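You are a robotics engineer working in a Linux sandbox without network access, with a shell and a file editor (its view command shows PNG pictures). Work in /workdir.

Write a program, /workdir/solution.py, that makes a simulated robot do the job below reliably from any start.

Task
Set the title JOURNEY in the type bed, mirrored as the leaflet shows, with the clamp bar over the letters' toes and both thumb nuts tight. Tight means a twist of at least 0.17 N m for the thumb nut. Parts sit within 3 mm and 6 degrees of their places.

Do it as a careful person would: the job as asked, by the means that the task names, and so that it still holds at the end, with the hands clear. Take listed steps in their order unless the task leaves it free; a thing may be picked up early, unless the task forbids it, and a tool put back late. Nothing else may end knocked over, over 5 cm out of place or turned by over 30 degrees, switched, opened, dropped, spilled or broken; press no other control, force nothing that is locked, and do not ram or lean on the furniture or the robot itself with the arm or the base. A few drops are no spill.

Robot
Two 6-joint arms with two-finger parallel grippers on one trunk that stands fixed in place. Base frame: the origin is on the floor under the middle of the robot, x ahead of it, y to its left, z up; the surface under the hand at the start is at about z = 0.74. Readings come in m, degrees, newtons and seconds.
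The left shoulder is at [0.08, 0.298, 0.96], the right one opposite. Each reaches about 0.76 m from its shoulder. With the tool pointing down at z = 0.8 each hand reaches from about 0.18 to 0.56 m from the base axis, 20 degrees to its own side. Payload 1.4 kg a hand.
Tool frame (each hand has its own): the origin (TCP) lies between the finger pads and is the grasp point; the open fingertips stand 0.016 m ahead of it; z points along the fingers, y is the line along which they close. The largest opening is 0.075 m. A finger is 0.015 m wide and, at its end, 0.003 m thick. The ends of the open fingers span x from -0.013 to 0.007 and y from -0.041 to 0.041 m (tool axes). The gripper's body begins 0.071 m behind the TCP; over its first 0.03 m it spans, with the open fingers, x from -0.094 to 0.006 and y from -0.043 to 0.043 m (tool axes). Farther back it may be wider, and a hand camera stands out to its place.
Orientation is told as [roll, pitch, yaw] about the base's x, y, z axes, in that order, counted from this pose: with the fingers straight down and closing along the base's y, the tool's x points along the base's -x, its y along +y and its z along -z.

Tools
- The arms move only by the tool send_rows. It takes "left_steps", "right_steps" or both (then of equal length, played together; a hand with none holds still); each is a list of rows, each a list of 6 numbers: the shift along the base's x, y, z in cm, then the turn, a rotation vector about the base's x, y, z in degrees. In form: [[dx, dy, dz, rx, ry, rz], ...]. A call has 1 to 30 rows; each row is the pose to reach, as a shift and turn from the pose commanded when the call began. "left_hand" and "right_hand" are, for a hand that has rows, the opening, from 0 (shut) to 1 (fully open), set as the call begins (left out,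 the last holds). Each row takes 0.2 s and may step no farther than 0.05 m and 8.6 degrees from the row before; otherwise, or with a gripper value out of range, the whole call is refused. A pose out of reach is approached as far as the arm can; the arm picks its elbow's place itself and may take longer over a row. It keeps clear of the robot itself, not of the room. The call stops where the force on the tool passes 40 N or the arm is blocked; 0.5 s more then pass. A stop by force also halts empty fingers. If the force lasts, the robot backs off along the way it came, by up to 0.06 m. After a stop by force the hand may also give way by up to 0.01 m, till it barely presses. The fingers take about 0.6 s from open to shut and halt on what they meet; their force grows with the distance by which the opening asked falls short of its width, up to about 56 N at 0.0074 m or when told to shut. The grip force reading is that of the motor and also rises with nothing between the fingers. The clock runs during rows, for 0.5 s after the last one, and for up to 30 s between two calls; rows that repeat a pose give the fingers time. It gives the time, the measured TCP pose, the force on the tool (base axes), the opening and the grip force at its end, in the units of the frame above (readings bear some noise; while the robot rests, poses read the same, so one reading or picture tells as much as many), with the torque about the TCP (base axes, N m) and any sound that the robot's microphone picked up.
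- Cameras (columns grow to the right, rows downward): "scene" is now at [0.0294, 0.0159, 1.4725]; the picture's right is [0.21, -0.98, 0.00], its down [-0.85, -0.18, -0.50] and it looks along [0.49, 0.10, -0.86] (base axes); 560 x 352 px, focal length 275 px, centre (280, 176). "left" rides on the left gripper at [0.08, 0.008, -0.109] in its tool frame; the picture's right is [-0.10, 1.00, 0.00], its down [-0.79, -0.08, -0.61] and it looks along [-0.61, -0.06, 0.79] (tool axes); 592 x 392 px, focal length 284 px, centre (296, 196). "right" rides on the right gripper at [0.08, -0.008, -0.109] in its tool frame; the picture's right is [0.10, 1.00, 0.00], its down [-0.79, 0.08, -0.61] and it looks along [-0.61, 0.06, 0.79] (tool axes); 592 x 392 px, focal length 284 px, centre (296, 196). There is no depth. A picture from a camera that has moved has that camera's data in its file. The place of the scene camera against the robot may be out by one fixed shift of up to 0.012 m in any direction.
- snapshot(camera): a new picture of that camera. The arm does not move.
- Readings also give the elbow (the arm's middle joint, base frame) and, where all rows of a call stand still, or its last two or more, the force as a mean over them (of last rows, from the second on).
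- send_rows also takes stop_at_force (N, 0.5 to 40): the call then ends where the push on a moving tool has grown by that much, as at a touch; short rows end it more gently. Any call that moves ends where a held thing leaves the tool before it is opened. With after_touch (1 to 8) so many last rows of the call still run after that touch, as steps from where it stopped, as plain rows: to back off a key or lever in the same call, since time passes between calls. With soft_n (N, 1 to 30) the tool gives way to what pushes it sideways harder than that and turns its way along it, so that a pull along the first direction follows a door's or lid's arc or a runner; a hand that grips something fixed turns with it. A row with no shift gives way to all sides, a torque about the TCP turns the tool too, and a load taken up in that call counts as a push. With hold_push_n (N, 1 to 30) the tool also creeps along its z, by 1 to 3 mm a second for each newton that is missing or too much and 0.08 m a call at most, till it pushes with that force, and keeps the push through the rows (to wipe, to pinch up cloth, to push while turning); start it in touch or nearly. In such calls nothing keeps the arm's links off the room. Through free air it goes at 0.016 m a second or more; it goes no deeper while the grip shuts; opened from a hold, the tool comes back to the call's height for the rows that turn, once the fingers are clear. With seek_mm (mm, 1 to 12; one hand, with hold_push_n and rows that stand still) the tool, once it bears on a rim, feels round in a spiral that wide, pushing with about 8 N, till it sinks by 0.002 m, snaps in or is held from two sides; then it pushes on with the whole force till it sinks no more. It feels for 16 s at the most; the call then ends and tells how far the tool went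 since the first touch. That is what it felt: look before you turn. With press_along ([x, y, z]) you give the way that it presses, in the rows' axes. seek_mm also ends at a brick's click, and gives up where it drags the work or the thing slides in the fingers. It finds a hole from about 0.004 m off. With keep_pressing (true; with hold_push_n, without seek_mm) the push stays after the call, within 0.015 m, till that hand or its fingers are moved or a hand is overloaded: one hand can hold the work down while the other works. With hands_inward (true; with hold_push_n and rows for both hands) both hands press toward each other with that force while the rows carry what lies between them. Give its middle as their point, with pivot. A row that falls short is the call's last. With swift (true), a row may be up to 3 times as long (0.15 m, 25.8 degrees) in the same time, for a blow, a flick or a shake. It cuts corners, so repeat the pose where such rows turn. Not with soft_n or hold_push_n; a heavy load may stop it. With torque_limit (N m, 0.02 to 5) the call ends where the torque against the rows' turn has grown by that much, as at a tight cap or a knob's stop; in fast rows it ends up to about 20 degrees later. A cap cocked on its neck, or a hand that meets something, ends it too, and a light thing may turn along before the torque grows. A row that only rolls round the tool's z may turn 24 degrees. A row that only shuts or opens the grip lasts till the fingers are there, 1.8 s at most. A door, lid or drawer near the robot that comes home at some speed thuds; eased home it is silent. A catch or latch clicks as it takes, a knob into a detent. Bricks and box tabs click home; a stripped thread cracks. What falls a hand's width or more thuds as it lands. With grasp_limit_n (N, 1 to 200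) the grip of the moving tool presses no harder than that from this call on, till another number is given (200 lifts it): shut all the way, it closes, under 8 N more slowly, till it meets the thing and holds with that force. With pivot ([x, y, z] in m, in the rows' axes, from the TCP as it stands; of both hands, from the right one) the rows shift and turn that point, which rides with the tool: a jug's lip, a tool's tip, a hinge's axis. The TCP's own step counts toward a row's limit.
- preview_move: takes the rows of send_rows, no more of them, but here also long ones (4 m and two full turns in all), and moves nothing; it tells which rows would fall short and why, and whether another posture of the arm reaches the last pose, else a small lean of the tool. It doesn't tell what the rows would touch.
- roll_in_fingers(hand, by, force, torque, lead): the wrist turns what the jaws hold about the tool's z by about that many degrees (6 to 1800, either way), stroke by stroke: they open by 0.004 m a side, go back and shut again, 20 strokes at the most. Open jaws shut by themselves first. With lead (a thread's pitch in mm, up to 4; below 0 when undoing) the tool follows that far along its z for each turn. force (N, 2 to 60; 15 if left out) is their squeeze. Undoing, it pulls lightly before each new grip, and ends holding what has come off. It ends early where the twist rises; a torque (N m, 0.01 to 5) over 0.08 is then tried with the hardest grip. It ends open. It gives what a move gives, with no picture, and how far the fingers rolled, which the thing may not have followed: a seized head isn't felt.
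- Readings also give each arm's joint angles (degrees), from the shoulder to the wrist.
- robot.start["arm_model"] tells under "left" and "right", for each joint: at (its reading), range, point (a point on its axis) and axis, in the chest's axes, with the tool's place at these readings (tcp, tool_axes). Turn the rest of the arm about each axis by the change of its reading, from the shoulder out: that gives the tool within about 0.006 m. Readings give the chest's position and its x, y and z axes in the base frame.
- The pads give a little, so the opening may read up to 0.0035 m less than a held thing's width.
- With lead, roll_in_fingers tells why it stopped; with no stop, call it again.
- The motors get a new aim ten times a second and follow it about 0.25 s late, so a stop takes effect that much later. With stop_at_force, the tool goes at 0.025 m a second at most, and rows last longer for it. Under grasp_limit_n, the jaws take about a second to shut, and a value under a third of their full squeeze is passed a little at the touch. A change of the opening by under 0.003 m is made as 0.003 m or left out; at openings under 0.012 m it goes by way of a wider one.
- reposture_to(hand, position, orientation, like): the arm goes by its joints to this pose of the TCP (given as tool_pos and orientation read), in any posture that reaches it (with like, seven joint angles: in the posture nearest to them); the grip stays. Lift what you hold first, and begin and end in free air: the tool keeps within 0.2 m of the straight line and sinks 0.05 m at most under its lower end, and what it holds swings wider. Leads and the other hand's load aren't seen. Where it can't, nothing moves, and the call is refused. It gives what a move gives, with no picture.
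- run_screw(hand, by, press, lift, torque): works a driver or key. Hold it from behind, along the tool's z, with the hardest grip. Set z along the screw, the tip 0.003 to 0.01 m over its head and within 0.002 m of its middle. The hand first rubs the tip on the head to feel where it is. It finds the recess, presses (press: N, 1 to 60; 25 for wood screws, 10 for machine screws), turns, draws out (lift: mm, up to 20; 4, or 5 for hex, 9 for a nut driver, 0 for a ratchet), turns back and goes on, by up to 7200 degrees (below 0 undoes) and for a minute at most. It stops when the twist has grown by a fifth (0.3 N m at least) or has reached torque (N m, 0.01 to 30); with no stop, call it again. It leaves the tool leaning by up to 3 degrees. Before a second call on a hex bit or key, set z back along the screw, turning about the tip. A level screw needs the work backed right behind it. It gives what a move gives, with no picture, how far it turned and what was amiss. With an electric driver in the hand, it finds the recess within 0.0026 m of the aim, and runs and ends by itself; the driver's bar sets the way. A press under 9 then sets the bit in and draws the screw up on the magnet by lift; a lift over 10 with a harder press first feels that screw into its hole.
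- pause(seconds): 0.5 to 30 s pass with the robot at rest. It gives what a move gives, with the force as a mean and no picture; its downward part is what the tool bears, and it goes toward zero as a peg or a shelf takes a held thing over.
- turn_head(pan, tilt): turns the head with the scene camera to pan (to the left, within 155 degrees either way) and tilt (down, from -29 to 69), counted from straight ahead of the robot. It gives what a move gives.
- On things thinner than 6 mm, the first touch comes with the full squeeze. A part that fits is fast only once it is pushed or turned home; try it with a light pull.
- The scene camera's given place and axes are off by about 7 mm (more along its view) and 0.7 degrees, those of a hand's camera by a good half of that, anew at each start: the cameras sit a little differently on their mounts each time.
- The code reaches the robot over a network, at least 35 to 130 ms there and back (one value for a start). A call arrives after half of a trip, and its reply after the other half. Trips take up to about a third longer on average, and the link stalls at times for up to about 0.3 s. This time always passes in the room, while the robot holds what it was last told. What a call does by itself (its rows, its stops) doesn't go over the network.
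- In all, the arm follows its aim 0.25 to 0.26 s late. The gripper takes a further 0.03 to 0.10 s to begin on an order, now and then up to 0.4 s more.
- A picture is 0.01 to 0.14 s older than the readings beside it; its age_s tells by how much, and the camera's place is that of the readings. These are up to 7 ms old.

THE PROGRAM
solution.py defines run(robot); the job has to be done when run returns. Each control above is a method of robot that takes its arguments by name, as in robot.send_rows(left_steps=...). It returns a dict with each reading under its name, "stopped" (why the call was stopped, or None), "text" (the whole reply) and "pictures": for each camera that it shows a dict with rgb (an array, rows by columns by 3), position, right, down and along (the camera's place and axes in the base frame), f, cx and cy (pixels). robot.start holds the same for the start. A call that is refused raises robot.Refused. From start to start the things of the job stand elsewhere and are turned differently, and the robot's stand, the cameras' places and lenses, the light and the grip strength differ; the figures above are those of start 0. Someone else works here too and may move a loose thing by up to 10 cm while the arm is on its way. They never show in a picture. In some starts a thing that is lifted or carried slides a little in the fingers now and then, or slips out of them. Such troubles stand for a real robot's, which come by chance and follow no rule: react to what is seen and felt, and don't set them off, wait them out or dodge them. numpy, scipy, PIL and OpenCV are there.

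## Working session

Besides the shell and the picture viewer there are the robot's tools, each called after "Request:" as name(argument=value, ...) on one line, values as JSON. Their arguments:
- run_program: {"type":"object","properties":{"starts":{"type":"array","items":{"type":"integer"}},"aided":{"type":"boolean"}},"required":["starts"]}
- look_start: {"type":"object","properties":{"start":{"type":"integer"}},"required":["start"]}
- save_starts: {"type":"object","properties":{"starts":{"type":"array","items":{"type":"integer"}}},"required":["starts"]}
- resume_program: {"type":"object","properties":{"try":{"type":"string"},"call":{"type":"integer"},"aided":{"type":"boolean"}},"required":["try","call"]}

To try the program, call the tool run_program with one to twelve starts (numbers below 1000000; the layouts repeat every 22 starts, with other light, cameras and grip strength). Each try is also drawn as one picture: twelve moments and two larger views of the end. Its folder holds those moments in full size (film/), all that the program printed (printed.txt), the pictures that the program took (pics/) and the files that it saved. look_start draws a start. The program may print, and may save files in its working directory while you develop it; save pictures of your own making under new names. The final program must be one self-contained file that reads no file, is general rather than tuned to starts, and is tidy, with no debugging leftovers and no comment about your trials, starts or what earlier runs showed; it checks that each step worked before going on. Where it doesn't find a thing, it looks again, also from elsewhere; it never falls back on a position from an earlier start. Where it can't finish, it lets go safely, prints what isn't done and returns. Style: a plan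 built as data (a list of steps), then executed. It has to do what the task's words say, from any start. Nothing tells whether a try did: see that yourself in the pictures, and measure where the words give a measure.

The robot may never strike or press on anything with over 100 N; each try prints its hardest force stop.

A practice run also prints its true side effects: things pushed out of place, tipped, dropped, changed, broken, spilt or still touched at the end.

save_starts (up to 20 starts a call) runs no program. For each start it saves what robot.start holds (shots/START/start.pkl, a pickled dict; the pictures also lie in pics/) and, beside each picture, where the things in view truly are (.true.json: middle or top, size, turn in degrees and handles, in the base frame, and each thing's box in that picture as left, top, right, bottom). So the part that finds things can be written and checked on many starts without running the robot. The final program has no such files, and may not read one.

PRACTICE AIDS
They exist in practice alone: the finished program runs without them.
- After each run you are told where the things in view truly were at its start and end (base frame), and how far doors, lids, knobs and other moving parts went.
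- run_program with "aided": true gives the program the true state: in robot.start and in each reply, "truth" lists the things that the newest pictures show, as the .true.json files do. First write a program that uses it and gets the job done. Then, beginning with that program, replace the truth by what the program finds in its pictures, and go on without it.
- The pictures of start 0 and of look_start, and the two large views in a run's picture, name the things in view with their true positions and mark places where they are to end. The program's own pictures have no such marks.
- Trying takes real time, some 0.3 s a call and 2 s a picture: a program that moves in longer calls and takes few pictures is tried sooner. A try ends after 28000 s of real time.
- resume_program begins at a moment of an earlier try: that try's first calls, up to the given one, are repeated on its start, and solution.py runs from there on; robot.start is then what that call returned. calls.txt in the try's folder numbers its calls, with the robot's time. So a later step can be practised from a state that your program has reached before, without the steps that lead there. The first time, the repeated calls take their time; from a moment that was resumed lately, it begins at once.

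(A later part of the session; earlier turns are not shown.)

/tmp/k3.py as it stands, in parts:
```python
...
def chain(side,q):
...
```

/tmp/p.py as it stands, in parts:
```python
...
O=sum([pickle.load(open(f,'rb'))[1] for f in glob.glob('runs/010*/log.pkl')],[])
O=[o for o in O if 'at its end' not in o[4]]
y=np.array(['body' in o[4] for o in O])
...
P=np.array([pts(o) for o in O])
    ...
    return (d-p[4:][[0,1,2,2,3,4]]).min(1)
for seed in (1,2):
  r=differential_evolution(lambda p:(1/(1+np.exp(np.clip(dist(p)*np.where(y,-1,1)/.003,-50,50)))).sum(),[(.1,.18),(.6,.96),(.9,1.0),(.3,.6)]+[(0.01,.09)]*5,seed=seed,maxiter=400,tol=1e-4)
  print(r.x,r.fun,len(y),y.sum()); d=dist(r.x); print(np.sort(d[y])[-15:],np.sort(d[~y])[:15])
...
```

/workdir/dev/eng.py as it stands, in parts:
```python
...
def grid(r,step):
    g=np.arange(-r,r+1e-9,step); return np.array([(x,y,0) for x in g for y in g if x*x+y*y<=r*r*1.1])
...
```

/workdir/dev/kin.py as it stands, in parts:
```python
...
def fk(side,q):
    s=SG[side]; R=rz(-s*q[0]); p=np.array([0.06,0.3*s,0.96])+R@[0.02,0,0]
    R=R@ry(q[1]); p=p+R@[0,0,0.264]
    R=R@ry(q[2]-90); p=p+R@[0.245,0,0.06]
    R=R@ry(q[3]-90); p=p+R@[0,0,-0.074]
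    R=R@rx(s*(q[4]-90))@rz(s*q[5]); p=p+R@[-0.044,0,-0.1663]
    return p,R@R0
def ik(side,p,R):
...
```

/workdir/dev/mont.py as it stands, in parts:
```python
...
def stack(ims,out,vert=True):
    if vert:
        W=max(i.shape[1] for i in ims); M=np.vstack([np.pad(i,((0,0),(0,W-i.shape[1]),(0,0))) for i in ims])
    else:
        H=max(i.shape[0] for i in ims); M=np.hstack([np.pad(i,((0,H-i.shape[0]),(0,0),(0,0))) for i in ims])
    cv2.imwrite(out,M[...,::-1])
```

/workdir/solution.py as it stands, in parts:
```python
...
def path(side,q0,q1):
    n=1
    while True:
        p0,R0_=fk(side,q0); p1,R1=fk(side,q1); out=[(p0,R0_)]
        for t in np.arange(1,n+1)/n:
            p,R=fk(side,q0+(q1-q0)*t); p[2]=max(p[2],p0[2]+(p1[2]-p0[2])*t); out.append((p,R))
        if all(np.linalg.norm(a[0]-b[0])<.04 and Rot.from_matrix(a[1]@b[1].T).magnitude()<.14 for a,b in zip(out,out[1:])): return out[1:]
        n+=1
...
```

```bash
cd /workdir; cat >> /tmp/p.py <<'E'
print()
for i in np.argsort(-P[:,1:5,0].min(1)*y)[:25]: print(O[i][0][0],P[i][:,0].round(3),P[i][:,2].round(2),P[i][0,1].round(2),ik(*O[i][:3]).round(0),re.findall(r'short by [\d.]+',O[i][4]))
for lo in np.arange(.1,.24,.01):
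    k=(P[:,1:5,0].min(1)>lo)&(P[:,1:5,0].min(1)<lo+.01); print(round(lo,2),k.sum(),y[k].sum())
E
sed -i 's/for seed in (1,2)/for seed in (1,)/;s/maxiter=400/maxiter=4/' /tmp/p.py; python3 /tmp/p.py | tail -40
```

```text
r [0.26  0.343 0.248 0.206 0.232 0.223] [0.77 0.87 0.87 0.85 0.94 1.01] -0.44 [-32.   7. 153.  11. 109. 115.] ['short by 0.02']
l [0.265 0.328 0.205 0.262 0.234 0.23 ] [0.79 0.9  0.87 0.88 0.96 1.04] 0.38 [-27.   1. 151.  24.  98. 107.] ['short by 0.011']
r [0.194 0.283 0.204 0.266 0.288 0.331] [0.85 0.93 0.94 0.89 0.98 1.04] -0.28 [ 13.  16. 130.  70.  81. -93.] ['short by 0.012']
r [0.264 0.304 0.202 0.269 0.23  0.247] [0.8  0.94 0.85 0.82 0.9  0.97] -0.35 [ 24.  20. 152.  23. 126. -94.] ['short by 0.005']
r [0.273 0.306 0.257 0.199 0.209 0.225] [0.81 0.96 0.84 0.86 0.92 0.99] -0.32 [-42.  18. 147.  31.  55.  88.] ['short by 0.007']
l [0.181 0.194 0.241 0.277 0.311 0.352] [0.84 0.97 0.9  0.87 0.95 1.01] 0.36 [-15.  25. 126.  64. 103.  24.] ['short by 0.017']
l [0.237 0.293 0.26  0.19  0.235 0.242] [0.81 0.94 0.88 0.89 0.97 1.04] 0.09 [ 58.  28. 113.  51.  90. -60.] ['short by 0.006']
l [0.235 0.25  0.268 0.189 0.228 0.228] [0.8  0.92 0.88 0.88 0.96 1.04] 0.28 [ 20.  -3. 154.  29.  90. -80.] ['short by 0.004']
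r [0.185 0.187 0.196 0.264 0.258 0.256] [0.8  0.89 0.9  0.86 0.96 1.03] -0.06 [ 48.  21. 127.  30.  62. -18.] ['short by 0.026']
r [0.237 0.288 0.255 0.186 0.226 0.231] [0.76 0.88 0.83 0.84 0.92 1.  ] -0.38 [-38.  15. 148.  22.  88.  81.] ['short by 0.017']
l [0.254 0.3   0.184 0.241 0.201 0.189] [0.81 0.93 0.89 0.9  0.98 1.05] 0.34 [-21. -16. 160.  27.  93. 112.] ['short by 0.014']
l [0.245 0.298 0.245 0.183 0.212 0.212] [0.79 0.91 0.87 0.87 0.95 1.03] 0.09 [ 59.  21. 128.  32.  92. -71.] ['short by 0.024']
l [0.223 0.301 0.245 0.182 0.232 0.236] [0.81 0.91 0.88 0.9  0.97 1.05] 0.06 [ 58.  24. 117.  45.  79. -70.] ['short by 0.01']
r [0.199 0.182 0.268 0.197 0.248 0.261] [0.78 0.92 0.85 0.85 0.93 1.  ] -0.39 [-40.  21. 136.  37.  90.  23.] ['short by 0.017']
l [0.239 0.281 0.181 0.25  0.214 0.211] [0.78 0.9  0.86 0.86 0.94 1.02] 0.38 [-37.   4. 153.  20.  91.  83.] ['short by 0.021']
l [0.181 0.18  0.27  0.217 0.282 0.298] [0.82 0.93 0.86 0.9  0.95 1.03] 0.14 [ 35.  21. 129.  46.  63. -20.] ['short by 0.022']
r [0.184 0.277 0.243 0.18  0.257 0.289] [0.85 0.94 0.9  0.94 0.99 1.05] -0.37 [-34.  14. 130.  67. 102.  81.] ['short by 0.027']
r [0.175 0.179 0.268 0.242 0.305 0.343] [0.85 0.98 0.88 0.92 0.97 1.02] -0.14 [ 36.  31. 113.  75.  82.  62.] ['short by 0.004']
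l [0.196 0.263 0.249 0.178 0.245 0.267] [0.79 0.89 0.85 0.88 0.94 1.01] 0.25 [ 29.  15. 142.  43.  82. -78.] ['short by 0.018']
l [0.222 0.177 0.275 0.204 0.238 0.235] [0.8  0.92 0.88 0.88 0.97 1.04] 0.12 [ 51.  16. 131.  31.  90. -12.] ['short by 0.004']
r [0.224 0.314 0.186 0.176 0.182 0.197] [0.8  0.91 0.85 0.89 0.94 1.01] -0.44 [-61.  23. 130.  52.  78. 108.] ['short by 0.022']
l [0.199 0.176 0.21  0.274 0.262 0.272] [0.85 0.96 0.93 0.91 1.01 1.08] -0.05 [ 59.  38.  88.  70.  84. 114.] ['short by 0.009']
r [0.218 0.238 0.174 0.253 0.217 0.209] [0.81 0.89 0.9  0.9  0.98 1.05] 0.15 [ 70.  45.  82.  35.  81. -29.] ['short by 0.008']
r [0.209 0.207 0.254 0.174 0.217 0.216] [0.81 0.92 0.89 0.89 0.98 1.05] -0.36 [-30.  -5. 152.  31.  96.  57.] ['short by 0.017']
r [0.247 0.174 0.264 0.194 0.196 0.173] [0.76 0.86 0.85 0.82 0.91 0.98] -0.17 [ 31.   7. 168. -16.  99. 101.] ['short by 0.015']
0.1 12 8
0.11 15 14
0.12 25 15
0.13 32 24
0.14 19 14
0.15 27 15
0.16 33 21
0.17 29 15
0.18 28 10
0.19 23 3
0.2 24 4
0.21 22 0
0.22 25 0
0.23 25 0
```

```bash
cd /workdir; df -h . | tail -1; du -sh runs; mkdir -p src; cat > src/a_geometry.py <<'E'
"""Sets the title JOURNEY in the type bed, lays the clamp bar over the toes and tightens both thumb nuts.

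Lengths are in mm, angles in degrees, poses are 4 x 4 matrices in the base frame. Things are found by fitting
edge models of them to the pictures; the job itself is the list PLAN at the end of the file.
"""
import functools
import itertools
import math

import cv2
import numpy as np
from scipy import ndimage
from scipy.spatial.transform import Rotation

TITLE = "JOURNEY"
TABLE = 740.0
TRAVEL_HEIGHT = TABLE + 48      # nothing on the hand or in it travels lower than this
SIDES = {"left": 1, "right": -1}


class Trouble(Exception):
    """An attempt at a step went wrong; the step may be tried again."""


# ---------------------------------------------------------------- poses

def move(x=0.0, y=0.0, z=0.0):
    return np.array([[1.0, 0, 0, x], [0, 1, 0, y], [0, 0, 1, z], [0, 0, 0, 1]])


def rx(angle):
    c, s = math.cos(math.radians(angle)), math.sin(math.radians(angle))
    return np.array([[1, 0, 0, 0], [0, c, -s, 0], [0, s, c, 0], [0, 0, 0, 1]])


def ry(angle):
    c, s = math.cos(math.radians(angle)), math.sin(math.radians(angle))
    return np.array([[c, 0, s, 0], [0, 1, 0, 0], [-s, 0, c, 0], [0, 0, 0, 1]])


def rz(angle):
    c, s = math.cos(math.radians(angle)), math.sin(math.radians(angle))
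    return np.array([[c, -s, 0, 0], [s, c, 0, 0], [0, 0, 1, 0], [0, 0, 0, 1]])


def pose(rotation, place=(0, 0, 0)):
    result = move(*place)
    result[:3, :3] = rotation[:3, :3]
    return result


def inv(frame):
    return pose(frame[:3, :3].T, -frame[:3, 3] @ frame[:3, :3])


def at(frame, points):
    return np.asarray(points, float) @ frame[:3, :3].T + frame[:3, 3]


def nudge(frame, change):
    """Turns a pose about its own origin by change[:3] and shifts it by change[3:], both in base axes."""
    return pose(cv2.Rodrigues(np.radians(change[:3]))[0] @ frame[:3, :3], frame[:3, 3] + change[3:])


def apart(a, b):
    """The change that nudges b into a."""
    return np.r_[Rotation.from_matrix(a[:3, :3] @ b[:3, :3].T).as_rotvec(degrees=True), a[:3, 3] - b[:3, 3]]


def length(vectors):
    return np.linalg.norm(vectors, axis=-1)


def unit(vectors):
    vectors = np.asarray(vectors, float)
    return vectors / np.maximum(length(vectors), 1e-12)[..., None]


def angle_between(a, b):
    return np.degrees(np.arccos(np.clip(unit(a) @ unit(b), -1, 1)))


def tilt(frame):
    return math.degrees(math.acos(max(-1.0, min(1.0, frame[2, 2]))))


def heading(frame):
    return math.degrees(math.atan2(frame[1, 0], frame[0, 0]))


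def level(frame, height):
    """The same pose, lying flat at this height."""
    return move(*frame[:2, 3], height) @ rz(heading(frame))


def lean(toward, angle):
    return rz(toward) @ ry(angle) @ rz(-toward)


def belief(degrees, millimetres):
    """The information matrix of a pose that is known this well."""
    return np.diag(np.r_[np.broadcast_to(degrees, 3), np.broadcast_to(millimetres, 3)] ** -2.0)


def disc(radius, step, heights=(0,)):
    ticks = np.arange(-(radius // step), radius // step + 1) * step
    return np.array([p for p in itertools.product(ticks, ticks, heights) if math.hypot(*p[:2]) <= radius * 1.05])


# ---------------------------------------------------------------- the arms' joints

DOWN = np.diag([-1.0, 1, -1, 1])
JOINT_LOW = np.array([-148.0, -88, 18, -88, 2, -118])
JOINT_HIGH = np.array([173.0, 118, 158, 88, 178, 118])


def forward(side, q):
    s = SIDES[side]
    return (move(60, 300 * s, 960) @ rz(-s * q[0]) @ move(20) @ ry(q[1]) @ move(z=264) @ ry(q[2] - 90)
            @ move(245, 0, 60) @ ry(q[3] - 90) @ move(z=-74) @ rx(s * (q[4] - 90)) @ rz(s * q[5])
            @ move(-44, 0, -166.3) @ DOWN)


def inverse(side, tool):
    """Joint angles for a tool pose; beyond the reach the elbow comes out straighter than it can be."""
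    s = SIDES[side]
    wrist = at(tool, (-44, 0, -166.3)) - (60, 300 * s, 960)
    azimuth = math.degrees(math.atan2(wrist[1], wrist[0]))
    hand = rz(-azimuth) @ tool @ DOWN
    pitch = math.atan2(hand[0, 2], hand[2, 2])
    out, up = math.hypot(*wrist[:2]) - 20 + 74 * math.sin(pitch), wrist[2] + 74 * math.cos(pitch)
    upper, fore = 264.0, math.hypot(245, 60)
    bend = math.acos(max(-1.0, min(1.0, (out ** 2 + up ** 2 - upper ** 2 - fore ** 2) / (2 * upper * fore))))
    shoulder = math.degrees(math.atan2(out, up) - math.atan2(fore * math.sin(bend), upper + fore * math.cos(bend)))
    elbow = math.degrees(bend + math.atan2(60, 245))
    return np.array([-s * azimuth, shoulder, elbow, math.degrees(pitch) + 180 - shoulder - elbow,
                     90 - s * math.degrees(math.asin(max(-1.0, min(1.0, hand[1, 2])))),
                     s * math.degrees(math.atan2(hand[1, 0], hand[1, 1]))])


E
cat > src/b_shapes.py <<'E'
# ---------------------------------------------------------------- models of the things

class Shape:
    """Edge points for the cameras, and boxes and upright cylinders that hide edges and keep the hand off."""

    def __init__(self, step):
        self.step = step
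        self.points, self.tangents, self.outward, self.corners = (np.zeros((0, 3)) for _ in range(4))
        self.boxes, self.cylinders = [], []
        self.glyph = None

    @property
    def middle(self):
        return (self.corners.min(0) + self.corners.max(0)) / 2

    def edge(self, points, tangents, outward):
        self.points = np.r_[self.points, points]
        self.tangents = np.r_[self.tangents, np.broadcast_to(unit(tangents), points.shape)]
        self.outward = np.r_[self.outward, np.broadcast_to(unit(outward), points.shape)]

    def line(self, a, b, outward):
        span = np.subtract(b, a)
        count = max(2, round(length(span) / self.step))
        self.edge(a + np.outer((np.arange(count) + 0.5) / count, span), span, outward)

    def ring(self, middle, radius, up, out=1):
        turns = np.linspace(0, 2 * np.pi, max(12, round(2 * np.pi * radius / min(self.step, 2.5))), endpoint=False)
        rays = np.c_[np.cos(turns), np.sin(turns), 0 * turns]
        self.edge(middle + radius * rays, np.cross((0, 0, 1), rays), rays * out + (0, 0, up))

    def prism(self, outline, axis, low, high, foot=-1):
        """The edges of an anticlockwise outline drawn out along an axis; foot=1 if it stands on another part."""
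        def place(point, along):
            return np.roll([along, *point], axis)
        outline = np.array(outline, float)
        spans = np.roll(outline, -1, 0) - outline
        normals = unit(np.c_[spans[:, 1], -spans[:, 0]])
        for point, span, normal, before in zip(outline, spans, normals, np.roll(normals, 1, 0)):
            self.line(place(point, high), place(point + span, high), place(normal, 1))
            self.line(place(point, low), place(point + span, low), place(normal, foot))
            self.line(place(point, low), place(point, high), place(normal + before, 0))

    def box(self, low, high):
        self.boxes.append(np.sort([low, high], 0).astype(float))
        self.corners = np.r_[self.corners, list(itertools.product(*zip(low, high)))]

    def slab(self, x, y, z, foot=-1):
        self.prism([(x[0], y[0]), (x[1], y[0]), (x[1], y[1]), (x[0], y[1])], 2, *z, foot)
        self.box(*zip(x, y, z))

    def cylinder(self, x, y, radius, low, high):
        self.cylinders.append((x, y, radius, low, high))
        turns = np.linspace(0, 2 * np.pi, 16, endpoint=False)
        self.corners = np.r_[self.corners, [(x + radius * np.cos(t), y + radius * np.sin(t), z)
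                                            for t in turns for z in (low, high)]]

    def distance(self, points):
        """How far points lie outside the solid; below zero inside it."""
        gaps = [np.abs(points - box.mean(0)) - (box[1] - box[0]) / 2 for box in self.boxes]
        gaps += [np.stack([length(points[..., :2] - (x, y)) - radius,
                           np.abs(points[..., 2] - (low + high) / 2) - (high - low) / 2], -1)
                 for x, y, radius, low, high in self.cylinders]
        return np.min([length(np.maximum(gap, 0)) + np.minimum(gap.max(-1), 0) for gap in gaps], 0)

    def hides(self, points, eye):
        sight = eye - points
        sight[np.abs(sight) < 1e-9] = 1e-9
        hidden = np.zeros(len(points), bool)
        for box in self.boxes:
            ends = (box[:, None] - points) / sight
            hidden |= np.maximum(ends.min(0).max(1), 0) < ends.max(0).min(1)
        for x, y, radius, low, high in self.cylinders:
            off = points[:, :2] - (x, y)
            a, b = (sight[:, :2] ** 2).sum(1), (off * sight[:, :2]).sum(1)
            root = np.sqrt(np.maximum(b * b - a * ((off ** 2).sum(1) - radius ** 2), 0))
            ends = (np.array([[low], [high]]) - points[:, 2]) / sight[:, 2]
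            enters = np.maximum(np.maximum((-b - root) / a, ends.min(0)), 0)
            hidden |= enters < np.minimum((root - b) / a, ends.max(0))
        return hidden

    def shows_glyph(self, eye):
        return self.glyph is not None and unit(eye - (0, 0, FACE))[2] > 0.3

    def seen_from(self, eye):
        """The edge points that show from there, the cylinders' outlines among them, and their tangents."""
        parts = [(self.points, self.tangents, self.outward)]
        for x, y, radius, low, high in self.cylinders:
            heights = np.linspace(low, high, 2 + round((high - low) / 2))[1:-1]
            spread = math.acos(min(1.0, radius / max(length(eye[:2] - (x, y)), 1e-6)))
            for turn in math.atan2(eye[1] - y, eye[0] - x) + np.array([-spread, spread]):
                out = np.tile((math.cos(turn), math.sin(turn), 0), (len(heights), 1))
                parts.append((radius * out + (x, y, 0) + np.outer(heights, (0, 0, 1)), out * 0 + (0, 0, 1), out))
        points, tangents, outward = map(np.vstack, zip(*parts))
        shown = ~self.hides(points + 0.05 * outward, eye)
        if self.shows_glyph(eye):
            return np.r_[points[shown], self.glyph.points], np.r_[tangents[shown], self.glyph.tangents]
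        return points[shown], tangents[shown]


def arc(x, y, a, b, start, end, count=9):
    turns = np.radians(np.linspace(start, end, count))
    return list(zip(x + a * np.cos(turns), y + b * np.sin(turns)))


# A letter's frame: origin under the middle of its body, y from toe to head, the mirrored glyph on top.
BODY, FACE, HALF_DEPTH, TOE, TOE_HEIGHT, STROKE = 20.5, 23.0, 13.0, 6.0, 4.6, 1.72
WIDTHS = dict(J=16, O=22, U=20, R=20, N=22, E=18, Y=24, A=24, S=18)
STROKES = dict(
    J=[[(1, 1)] + arc(0, -0.37, 1, 0.63, 0, -169)],
    O=[arc(0, 0, 1, 1, 0, 360, 21)],
    U=[[(-1, 1)] + arc(0, -0.35, 1, 0.65, 180, 360) + [(1, 1)]],
    R=[[(-1, -1), (-1, 1)] + arc(0.02, 0.455, 0.84, 0.545, 90, -90) + [(-1, -0.09)], [(-0.08, -0.09), (1, -1)]],
    N=[[(-1, -1), (-1, 1), (1, -1), (1, 1)]],
    E=[[(1, 1), (-1, 1), (-1, -1), (1, -1)], [(-1, 0), (0.5, 0)]],
    Y=[[(-1, 1), (0, -0.1), (1, 1)], [(0, -0.1), (0, -1)]],
    A=[[(-1, -1), (0, 1), (1, -1)], [(-0.7, -0.4), (0.7, -0.4)]],
    S=[arc(0, 0.5, 1, 0.5, 23, 270) + arc(0, -0.5, 1, 0.5, 90, -159)[1:]])


class Glyph:
    """The outline of a letter's mirrored strokes, and a grid over its face that tells where the ink is."""

    def __init__(self, name):
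        half = WIDTHS[name] / 2
        lines = [np.array(stroke) * (3.27 - half, 9.63) for stroke in STROKES[name]]
        self.segments = [pair for line in lines for pair in zip(line, line[1:])]
        rim = []
        for a, b in self.segments:
            along, count = unit(b - a), max(1, round(length(b - a) / 1.8))
            across = np.array([-along[1], along[0]])
            rim += [(a + (b - a) * (i + 0.5) / count + k * STROKE * across, along)
                    for i in range(count) for k in (-1, 1)]
            rim += [(a - STROKE * along, across), (b + STROKE * along, across)]
        points, tangents = map(np.array, zip(*rim))
        outer = self.off_stroke(points) > -0.15
        self.points, self.tangents = np.insert(points[outer], 2, FACE, 1), np.insert(tangents[outer], 2, 0, 1)
        self.grid = np.array(list(itertools.product(np.arange(1 - half, half), np.arange(-12, 13), [FACE])))
        self.ink = self.inked(self.grid[:, :2])

    def off_stroke(self, points):
        return np.min([length(points - a - np.clip((points - a) @ (b - a) / length(b - a) ** 2, 0, 1)[:, None]
                              * (b - a)) for a, b in self.segments], 0) - STROKE

    def inked(self, points):
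        return np.clip(0.5 - self.off_stroke(points), 0, 1)


def letter_shape(width, name=None):
    shape, tip = Shape(2), -HALF_DEPTH - TOE
    shape.prism([(tip, 0), (HALF_DEPTH, 0), (HALF_DEPTH, BODY), (-HALF_DEPTH, BODY), (-HALF_DEPTH, TOE_HEIGHT),
                 (tip, TOE_HEIGHT)], 0, -width / 2, width / 2)
    shape.box((-width / 2, -HALF_DEPTH, 0), (width / 2, HALF_DEPTH, BODY))
    shape.box((-width / 2, tip, 0), (width / 2, -HALF_DEPTH, TOE_HEIGHT))
    shape.corners = np.r_[shape.corners, [(x * (width / 2 - 2), y * 11, FACE) for x in (-1, 1) for y in (-1, 1)]]
    shape.glyph = Glyph(name) if name else None
    return shape


# The bed's frame: origin on the table under its middle, x toward the first letter, y toward the rear fence.
FLOOR, LEDGE_TOP, FENCE_TOP, STUD_TOP = 10.0, 14.7, 20.0, 35.0
POCKET_END, REAR, REAR_BACK, STUD_X, STUD_Y = 73.0, 28.4, 35.9, 101.2, -14.3
BAR_THICKNESS, KNOB_RADIUS, KNOB_TOP = 8.0, 7.8, 29.5
NUT_RADIUS, HUB_RADIUS, HUB_HEIGHT, NUT_HEIGHT = 12.5, 6.6, 6.0, 18.0
BOARD_THICKNESS = 8.0


def bed_shape():
    shape, inner, outer = Shape(4), POCKET_END, 79.7
    shape.slab((-117, 117), (-42, 42), (0, FLOOR))
    shape.slab((-115.3, 115.3), (-28.8, -5.6), (FLOOR, LEDGE_TOP), 1)
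    shape.prism([(-outer, 3.1), (-inner, 3.1), (-inner, REAR), (inner, REAR), (inner, 3.1), (outer, 3.1),
                 (outer, REAR_BACK), (-outer, REAR_BACK)], 2, FLOOR, FENCE_TOP, 1)
    shape.box((-outer, REAR, FLOOR), (outer, REAR_BACK, FENCE_TOP))
    for k in (-1, 1):
        shape.box((k * inner, 3.1, FLOOR), (k * outer, REAR, FENCE_TOP))
        shape.cylinder(k * STUD_X, STUD_Y, 3, LEDGE_TOP, STUD_TOP - 1)
        shape.ring((k * STUD_X, STUD_Y, LEDGE_TOP), 3, 1)
    return shape


def bar_shape():
    shape = Shape(4)
    shape.slab((-113, 113), (-13.7, 13.7), (0, BAR_THICKNESS - 0.3))
    shape.cylinder(0, 0, KNOB_RADIUS, BAR_THICKNESS - 0.3, KNOB_TOP - 0.6)
    for height in (BAR_THICKNESS - 0.3, KNOB_TOP - 0.6):
        shape.ring((0, 0, height), KNOB_RADIUS, 1)
    for k in (-1, 1):
        shape.ring((k * STUD_X, 0, BAR_THICKNESS - 0.3), 3.5, 1, -1)
    return shape


def nut_shape():
    shape = Shape(2)
    for radius, low, high in ((NUT_RADIUS, HUB_HEIGHT, NUT_HEIGHT), (HUB_RADIUS, 0, HUB_HEIGHT)):
        shape.cylinder(0, 0, radius, low, high)
        shape.ring((0, 0, low), radius, -1)
        shape.ring((0, 0, high), radius, 1)
    shape.ring((0, 0, NUT_HEIGHT), 3.05, 1, -1)
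    shape.ring((0, 0, 0), 3.05, -1, -1)
    return shape


def board_shape(long, wide):
    shape = Shape(6)
    shape.slab((-long / 2, long / 2), (-wide / 2, wide / 2), (0, BOARD_THICKNESS))
    return shape


BOARDS = {"letter board": (190, 200), "clamp board": (245, 130)}
UNREAD = {f"letter {width} wide": width for width in sorted(set(WIDTHS.values()))}
SHAPES = {"bed": bed_shape(), "bar": bar_shape(), "nut": nut_shape(),
          **{name: board_shape(*size) for name, size in BOARDS.items()},
          **{name: letter_shape(width, name) for name, width in WIDTHS.items()},
          **{name: letter_shape(width) for name, width in UNREAD.items()}}
LETTERS = {**WIDTHS, **UNREAD}

# The ways in which things can lie on a flat top, upright first.
LETTER_RESTS = [rx(0), ry(90), ry(-90), rx(-90), rx(110), rx(180)]
NUT_RESTS = [rx(0), ry(48), ry(90), ry(180)]
BAR_RESTS = [rx(0), rx(103), rx(-103)]


class Thing:
    def __init__(self, name, frame):
        self.name, self.pose = name, frame

    @property
    def shape(self):
        return SHAPES[self.name]

    @property
    def middle(self):
        return at(self.pose, self.shape.middle)

    def distance(self, points):
        return self.shape.distance(at(inv(self.pose), points))


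def resting(shape, rotation, place, height):
    """The pose of a shape so turned, with its middle over a place and its lowest point at a height."""
    middle = at(pose(rotation), shape.middle)
    return pose(rotation, (*(place[:2] - middle[:2]), height - at(pose(rotation), shape.corners)[:, 2].min()))


# ---------------------------------------------------------------- the hand, in its tool frame

TIP, FULL_GAP = 16.0, 75.0
MOUNTS = {"left": move(80.3, 7.6, -109) @ rz(95.61) @ rx(-37.755),
          "right": move(80, -7.9, -109.6) @ rz(84.42) @ rx(-37.755)}


def finger_section(z):
    """A finger's back and front edge along x, and its thickness, at this place along the tool."""
    return (-7 - 0.82 * (TIP - z), np.interp(z, (-12, TIP), (7.3, 6)),
            np.interp(z, (-57, -40, -12, TIP), (25, 18.1, 6.8, 2.75)))


def finger_corners(gap, sign, heights):
    return [(x, sign * (gap / 2 + y), z) for z in heights for back, front, thick in [finger_section(z)]
            for x, y in ((back, 0), (front, 0), (front, thick), (back, min(thick, 5)))]


def fingers_shape():
    """The edges of the fully open fingers that their own camera sees."""
    shape = Shape(2.5)
    for k in (-1, 1):
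        inner = k * FULL_GAP / 2
        fronts = [(front, inner + k * thick, z) for z in (TIP, -12, -40) for _, front, thick in [finger_section(z)]]
        pad = [(6, inner, TIP), (-7, inner, TIP), (finger_section(-20)[0], inner + k, -20)]
        for a, b in itertools.chain(zip(fronts, fronts[1:]), zip(pad, pad[1:]), [(fronts[0], pad[0])]):
            shape.line(a, b, (0, 0, 1))
    return shape


@functools.cache
def hand_points(gap):
    """Points all over the fingers, the gripper's body, the wrist and the camera."""
    points = []
    for z in (16, 13, 10, 7, 4, 0, -6, -14, -24, -36, -50):
        back, front, thick = finger_section(z)
        points += [(x, k * (gap / 2 + y), z) for k in (-1, 1) for y in (0, thick)
                   for x in np.linspace(back, front, 4 if z == TIP or z < 4 else 2)]
    points += itertools.product((-96, -60, -25, 7), (-gap / 2 - 25, 0, gap / 2 + 25), (-52, -100))
    points += itertools.product((-85, -5), (-40, 40), (-170,))
    points += [(x, y, z) for x, z in ((97, -96), (111, -114), (80, -140)) for y in (-29, 29)]
    return np.array(points, float)


E
cat > src/c_vision.py <<'E'
# ---------------------------------------------------------------- fitting models to a picture

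def sample(image, pixels, how=cv2.INTER_LINEAR):
    pixels = np.asarray(pixels, np.float32)
    if pixels.size == 0:
        return np.zeros(pixels.shape[:-1] + image.shape[2:], image.dtype)
    values = cv2.remap(image, pixels.reshape(len(pixels), -1, 2), None, how)
    return values.reshape(pixels.shape[:-1] + image.shape[2:])


class View:
    """A picture, the pose of its camera, and a mask of the pixels that nothing known covers."""

    def __init__(self, picture, camera):
        self.picture, self.camera, self.eye = picture, camera, camera[:3, 3]
        self.f, self.centre = picture["f"], np.array([picture["cx"], picture["cy"]]) - 0.5
        self.colour = cv2.GaussianBlur(np.asarray(picture["rgb"], np.float32) + 25, (0, 0), 0.7)
        self.free = np.pad(np.ones(np.subtract(self.colour.shape[:2], 4), np.uint8), 2)

    def pixels(self, points):
        local = (points - self.eye) @ self.camera[:3, :3]
        return local[..., :2] / np.maximum(local[..., 2:], 1) * self.f + self.centre

    def on_plane(self, pixel, height):
        ray = self.camera[:3, :3] @ np.r_[(pixel - self.centre) / self.f, 1]
        return self.eye + ray * (height - self.eye[2]) / min(ray[2], -1e-3)

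    def shows(self, points):
        return sample(self.free, self.pixels(points), cv2.INTER_NEAREST) > 0

    def cover(self, points, rim=2):
        hull = cv2.convexHull(np.clip(np.round(self.pixels(points)), -3000, 3000).astype(np.int32))
        cv2.fillConvexPoly(self.free, hull, 0)
        cv2.polylines(self.free, [hull], True, 0, 2 * rim)

    def without(self, things):
        """The same view with these things masked out."""
        other = View(self.picture, self.camera)
        other.free = self.free.copy()
        for thing in things:
            for part in np.split(thing.shape.corners, [8]) if thing.name == "bar" else [thing.shape.corners]:
                other.cover(at(thing.pose, part))
        return other

    @functools.cached_property
    def warmth(self):
        """About 0 on the table and on ink, 0.5 on wood, 1 on brass."""
        return np.log(self.colour[..., 0] / self.colour[..., 2])

    @functools.cached_property
    def edge_maps(self):
        """For eight directions, how near each pixel lies to an edge that runs across that direction."""
        dx, dy = (cv2.Sobel(np.log(self.colour), -1, *order, scale=1 / 8) for order in ((1, 0), (0, 1)))
        xx, xy, yy = (dx * dx).sum(2), (dx * dy).sum(2), (dy * dy).sum(2)
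        strength = (xx + yy) / (xx + yy + 0.06 ** 2) * cv2.erode(self.free, np.ones((3, 3)))
        maps = []
        for turn in np.arange(8) * np.pi / 8:
            c, s = math.cos(turn), math.sin(turn)
            share = (xx * c * c + 2 * xy * c * s + yy * s * s) / (xx + yy + 1e-9)
            near = cv2.blur(cv2.dilate((strength * share ** 6).astype(np.float32), np.ones((3, 3))), (5, 5))
            maps.append(np.where(self.free, near, 0.2))
        return np.array(maps)

    def edges_of(self, shape, frame):
        points, tangents = shape.seen_from(at(inv(frame), self.eye))
        return at(frame, points), tangents @ frame[:3, :3].T

    def probe(self, points, tangents, reach):
        """For model edge points: their normals in the picture, the way to the best edge there, and its weight."""
        pixels = self.pixels(points)
        along = unit(self.pixels(points + 0.1 * tangents) - pixels)
        normals = np.c_[-along[:, 1], along[:, 0]]
        steps = np.arange(-math.ceil(2.2 * reach) - 1, math.ceil(2.2 * reach) + 1.01, 0.5)
        rungs = pixels[:, None] + steps[None, :, None] * normals[:, None]
        profile = sum(sample(self.colour, rungs + k * along[:, None]) for k in (-1.3, 0, 1.3)) / 3
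        slope = length(profile[:, 2:] - profile[:, :-2]) * sample(self.free, rungs[:, 1:-1], cv2.INTER_NEAREST)
        before, here, after = slope[:, :-2], slope[:, 1:-1], slope[:, 2:]
        peak = (here > before) & (here >= after) & (before > 0) & (after > 0)
        offsets = steps[2:-2] + peak * 0.25 * (before - after) / np.minimum(before - 2 * here + after, -1e-6)
        contrast = (here / np.maximum(profile[:, 2:-2].mean(2), 1)) ** 2
        weights = peak * contrast / (contrast + 0.06 ** 2) * np.exp(-0.5 * (offsets / reach) ** 2)
        best = np.arange(len(points)), weights.argmax(1)
        return normals, offsets[best], weights[best]

    def fit(self, shape, frame, trust, reaches=(3, 2, 2, 1.5, 1, 1), expected=None):
        """Pulls a model onto the picture's edges; trust tells how firmly it is held near the expected pose."""
        expected = frame if expected is None else expected
        for reach in reaches:
            points, tangents = self.edges_of(shape, frame)
            shown = self.shows(points)
            if shown.sum() < 12:
                return Fit(frame, 0.0, 0.0, trust)
            points = points[shown]
            normals, offsets, weights = self.probe(points, tangents[shown], reach)
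            local = (points - self.eye) @ self.camera[:3, :3]
            pull = np.c_[normals, -(normals * local[:, :2]).sum(1) / local[:, 2]] * self.f / local[:, 2:]
            pull = pull @ self.camera[:3, :3].T
            jacobian = np.c_[np.radians(np.cross(points - frame[:3, 3], pull)), pull]
            drift, misfit = trust @ apart(frame, expected), 0
            for _ in range(3):
                weighted = jacobian.T * (weights / (0.7 * reach) ** 2 / (1 + (misfit / (0.5 * reach)) ** 2))
                change = np.linalg.solve(weighted @ jacobian + trust, weighted @ offsets - drift)
                misfit = offsets - jacobian @ change
            frame = nudge(frame, change)
        return Fit(frame, weights.mean(), shown.mean(), weighted @ jacobian)

    def scan(self, shape, frame, shifts, most=120):
        """The shift that lays a model best on the picture's edges: the shifted pose and a rough score."""
        points, tangents = self.edges_of(shape, frame)
        along = self.pixels(points + 0.1 * tangents) - self.pixels(points)
        bins = np.round(np.arctan2(along[:, 1], along[:, 0]) / np.pi * 8 + 4).astype(int) % 8
        rarity = np.bincount(bins, minlength=8)[bins] ** -0.5
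        chosen = np.searchsorted(np.cumsum(rarity) / rarity.sum(), (np.arange(most) + 0.5) / most)
        axes = self.camera[:3, :3]
        x, y, z = (((points[chosen] - self.eye) @ axes).T[:, None].astype(np.float32)
                   + (shifts @ axes).T[..., None].astype(np.float32))
        scale = np.float32(self.f) / np.maximum(z, 1)
        height, width = self.free.shape
        columns = np.clip(x * scale + np.float32(self.centre[0] + 0.5), 0, width - 1).astype(np.int32)
        rows = np.clip(y * scale + np.float32(self.centre[1] + 0.5), 0, height - 1).astype(np.int32)
        scores = self.edge_maps.take((bins[chosen] * height + rows) * width + columns).mean(1)
        return move(*shifts[scores.argmax()]) @ frame, scores.max()

    def search(self, shape, frames, shifts, trust, keep, reaches=(4, 3, 2, 2, 1.5, 1, 1)):
        """Scans every guess and fits the most promising ones; the best fit comes first."""
        rough = sorted((self.scan(shape, frame, shifts) for frame in frames), key=lambda pair: -pair[1])
        return sorted((self.fit(shape, frame, trust, reaches) for frame, _ in rough[:keep]), key=lambda f: -f.score)

    def ink_match(self, glyph, frame):
        """How well the dark, pale pattern on a letter's face agrees with a glyph, from -1 to 1."""
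        points = at(frame, glyph.grid)
        shown = self.shows(points)
        if shown.mean() < 0.6:
            return 0.0
        colour = sample(self.colour, self.pixels(points[shown]))
        return float(np.nan_to_num(np.corrcoef(glyph.ink[shown], colour[:, 2] - 1.5 * colour[:, 0])[0, 1]))


class Fit:
    def __init__(self, frame, score, shown, information):
        self.pose, self.score, self.shown, self.information = frame, score, shown, information


E
cat > build.sh <<'E'
#!/bin/bash
# build.sh [debug tail]
cd /workdir; cat src/*.py > dev/sol.py; cp dev/sol.py solution.py; for f in "$@"; do cat $f >> solution.py; done
E
chmod +x build.sh; ./build.sh; cat > /tmp/f3.py <<'E'
import sys,pickle,time; sys.path.insert(0,'dev')
from sol import *
np.set_printoptions(precision=2,suppress=True,linewidth=160)
import kin
q=np.array([20,30,100,40,80,33.]); T=forward('right',q); print(inverse('right',T),T[:3,3],kin.fk('right',q)[0]*1e3)
M=pickle.load(open('/tmp/M.pkl','rb'))
for s in M: M[s][:3,3]*=1e3; print(apart(M[s],MOUNTS[s]))
sh=fingers_shape(); E=[]
t=time.time()
for i in range(24):
    r=pickle.load(open(f'shots/{i}/start.pkl','rb'))
    for s in SIDES:
        v=View(r['pictures'][s],MOUNTS[s]); T,_=v.scan(sh,move(),disc(12,1.5,np.arange(-12,12.1,1.5))); f=v.fit(sh,T,belief(.25,5),expected=move())
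        E.append(np.r_[apart(inv(f.pose)@MOUNTS[s],MOUNTS[s]),f.score])
E=np.array(E); print(np.sort(E[:,6])); k=E[:,6]>.7; print(E[k].mean(0),E[k].std(0),abs(E[k]).max(0),time.time()-t)
E
python3 /tmp/f3.py
```

```text
/dev/vda        252G  1.9G   80G   3% /
362M	runs
[ 20.  30. 100.  40.  80.  33.] [ 401.4592 -119.8734  840.6394] [ 401.4592 -119.8734  840.6394]
[-0.0211 -0.0025 -0.0005  0.0295 -0.0095  0.0153]
[-0.0226  0.0025 -0.0042  0.0186 -0.0372  0.026 ]
[0.8348 0.8427 0.8463 0.8472 0.8537 0.8695 0.8701 0.871  0.8737 0.8756 0.8787 0.8808 0.8823 0.8867 0.8899 0.8954 0.9044 0.9068 0.9068 0.9134 0.9257 0.9257
 0.9363 0.9372 0.9375 0.9382 0.9384 0.9397 0.9429 0.9435 0.9454 0.9482 0.9483 0.9483 0.9486 0.9489 0.9498 0.9506 0.9522 0.9534 0.954  0.9546 0.9567 0.9604
 0.9647 0.9691 0.9718 0.977 ]
[ 0.0183  0.1135 -0.0223 -0.0057 -0.3614  1.1531  0.9187] [0.1556 0.1342 0.0936 3.5514 2.7109 4.2542 0.0396] [ 0.3406  0.3939  0.2311  9.3905  6.2813 14.7334  0.977 ] 1.988457202911377
```

```bash
cd /workdir && ls && ls src dev runs && cat build.sh && cat src/a_geometry.py
```

```text
build.sh
dev
pics
runs
shots
solution.py
src
start0
summ.py
dev:
ba.py
base0.py
eng.py
exp.py
hand.py
kin.py
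mont.py
sol.py

runs:
002_start1
004_start0
005_start0
006_start0
007_start29
007_start7
007_start9
008_start13
008_start15
008_start4
008_start5
009_start15
009_start4
010_start23
010_start24

src:
a_geometry.py
b_shapes.py
c_vision.py
#!/bin/bash
# build.sh [debug tail]
cd /workdir; cat src/*.py > dev/sol.py; cp dev/sol.py solution.py; for f in "$@"; do cat $f >> solution.py; done
"""Sets the title JOURNEY in the type bed, lays the clamp bar over the toes and tightens both thumb nuts.

Lengths are in mm, angles in degrees, poses are 4 x 4 matrices in the base frame. Things are found by fitting
edge models of them to the pictures; the job itself is the list PLAN at the end of the file.
"""
import functools
import itertools
import math

import cv2
import numpy as np
from scipy import ndimage
from scipy.spatial.transform import Rotation

TITLE = "JOURNEY"
TABLE = 740.0
TRAVEL_HEIGHT = TABLE + 48      # nothing on the hand or in it travels lower than this
SIDES = {"left": 1, "right": -1}


class Trouble(Exception):
    """An attempt at a step went wrong; the step may be tried again."""


# ---------------------------------------------------------------- poses

def move(x=0.0, y=0.0, z=0.0):
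    return np.array([[1.0, 0, 0, x], [0, 1, 0, y], [0, 0, 1, z], [0, 0, 0, 1]])


def rx(angle):
    c, s = math.cos(math.radians(angle)), math.sin(math.radians(angle))
    return np.array([[1, 0, 0, 0], [0, c, -s, 0], [0, s, c, 0], [0, 0, 0, 1]])


def ry(angle):
    c, s = math.cos(math.radians(angle)), math.sin(math.radians(angle))
    return np.array([[c, 0, s, 0], [0, 1, 0, 0], [-s, 0, c, 0], [0, 0, 0, 1]])


def rz(angle):
    c, s = math.cos(math.radians(angle)), math.sin(math.radians(angle))
    return np.array([[c, -s, 0, 0], [s, c, 0, 0], [0, 0, 1, 0], [0, 0, 0, 1]])


def pose(rotation, place=(0, 0, 0)):
    result = move(*place)
    result[:3, :3] = rotation[:3, :3]
    return result


def inv(frame):
    return pose(frame[:3, :3].T, -frame[:3, 3] @ frame[:3, :3])


def at(frame, points):
    return np.asarray(points, float) @ frame[:3, :3].T + frame[:3, 3]


def nudge(frame, change):
    """Turns a pose about its own origin by change[:3] and shifts it by change[3:], both in base axes."""
    return pose(cv2.Rodrigues(np.radians(change[:3]))[0] @ frame[:3, :3], frame[:3, 3] + change[3:])


def apart(a, b):
    """The change that nudges b into a."""
    return np.r_[Rotation.from_matrix(a[:3, :3] @ b[:3, :3].T).as_rotvec(degrees=True), a[:3, 3] - b[:3, 3]]


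def length(vectors):
    return np.linalg.norm(vectors, axis=-1)


def unit(vectors):
    vectors = np.asarray(vectors, float)
    return vectors / np.maximum(length(vectors), 1e-12)[..., None]


def angle_between(a, b):
    return np.degrees(np.arccos(np.clip(unit(a) @ unit(b), -1, 1)))


def tilt(frame):
    return math.degrees(math.acos(max(-1.0, min(1.0, frame[2, 2]))))


def heading(frame):
    return math.degrees(math.atan2(frame[1, 0], frame[0, 0]))


def level(frame, height):
    """The same pose, lying flat at this height."""
    return move(*frame[:2, 3], height) @ rz(heading(frame))


def lean(toward, angle):
    return rz(toward) @ ry(angle) @ rz(-toward)


def belief(degrees, millimetres):
    """The information matrix of a pose that is known this well."""
    return np.diag(np.r_[np.broadcast_to(degrees, 3), np.broadcast_to(millimetres, 3)] ** -2.0)


def disc(radius, step, heights=(0,)):
    ticks = np.arange(-(radius // step), radius // step + 1) * step
    return np.array([p for p in itertools.product(ticks, ticks, heights) if math.hypot(*p[:2]) <= radius * 1.05])


# ---------------------------------------------------------------- the arms' joints

DOWN = np.diag([-1.0, 1, -1, 1])
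JOINT_LOW = np.array([-148.0, -88, 18, -88, 2, -118])
JOINT_HIGH = np.array([173.0, 118, 158, 88, 178, 118])


def forward(side, q):
    s = SIDES[side]
    return (move(60, 300 * s, 960) @ rz(-s * q[0]) @ move(20) @ ry(q[1]) @ move(z=264) @ ry(q[2] - 90)
            @ move(245, 0, 60) @ ry(q[3] - 90) @ move(z=-74) @ rx(s * (q[4] - 90)) @ rz(s * q[5])
            @ move(-44, 0, -166.3) @ DOWN)


def inverse(side, tool):
    """Joint angles for a tool pose; beyond the reach the elbow comes out straighter than it can be."""
    s = SIDES[side]
    wrist = at(tool, (-44, 0, -166.3)) - (60, 300 * s, 960)
    azimuth = math.degrees(math.atan2(wrist[1], wrist[0]))
    hand = rz(-azimuth) @ tool @ DOWN
    pitch = math.atan2(hand[0, 2], hand[2, 2])
    out, up = math.hypot(*wrist[:2]) - 20 + 74 * math.sin(pitch), wrist[2] + 74 * math.cos(pitch)
    upper, fore = 264.0, math.hypot(245, 60)
    bend = math.acos(max(-1.0, min(1.0, (out ** 2 + up ** 2 - upper ** 2 - fore ** 2) / (2 * upper * fore))))
    shoulder = math.degrees(math.atan2(out, up) - math.atan2(fore * math.sin(bend), upper + fore * math.cos(bend)))
    elbow = math.degrees(bend + math.atan2(60, 245))
    return np.array([-s * azimuth, shoulder, elbow, math.degrees(pitch) + 180 - shoulder - elbow,
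                     90 - s * math.degrees(math.asin(max(-1.0, min(1.0, hand[1, 2])))),
                     s * math.degrees(math.atan2(hand[1, 0], hand[1, 1]))])
```

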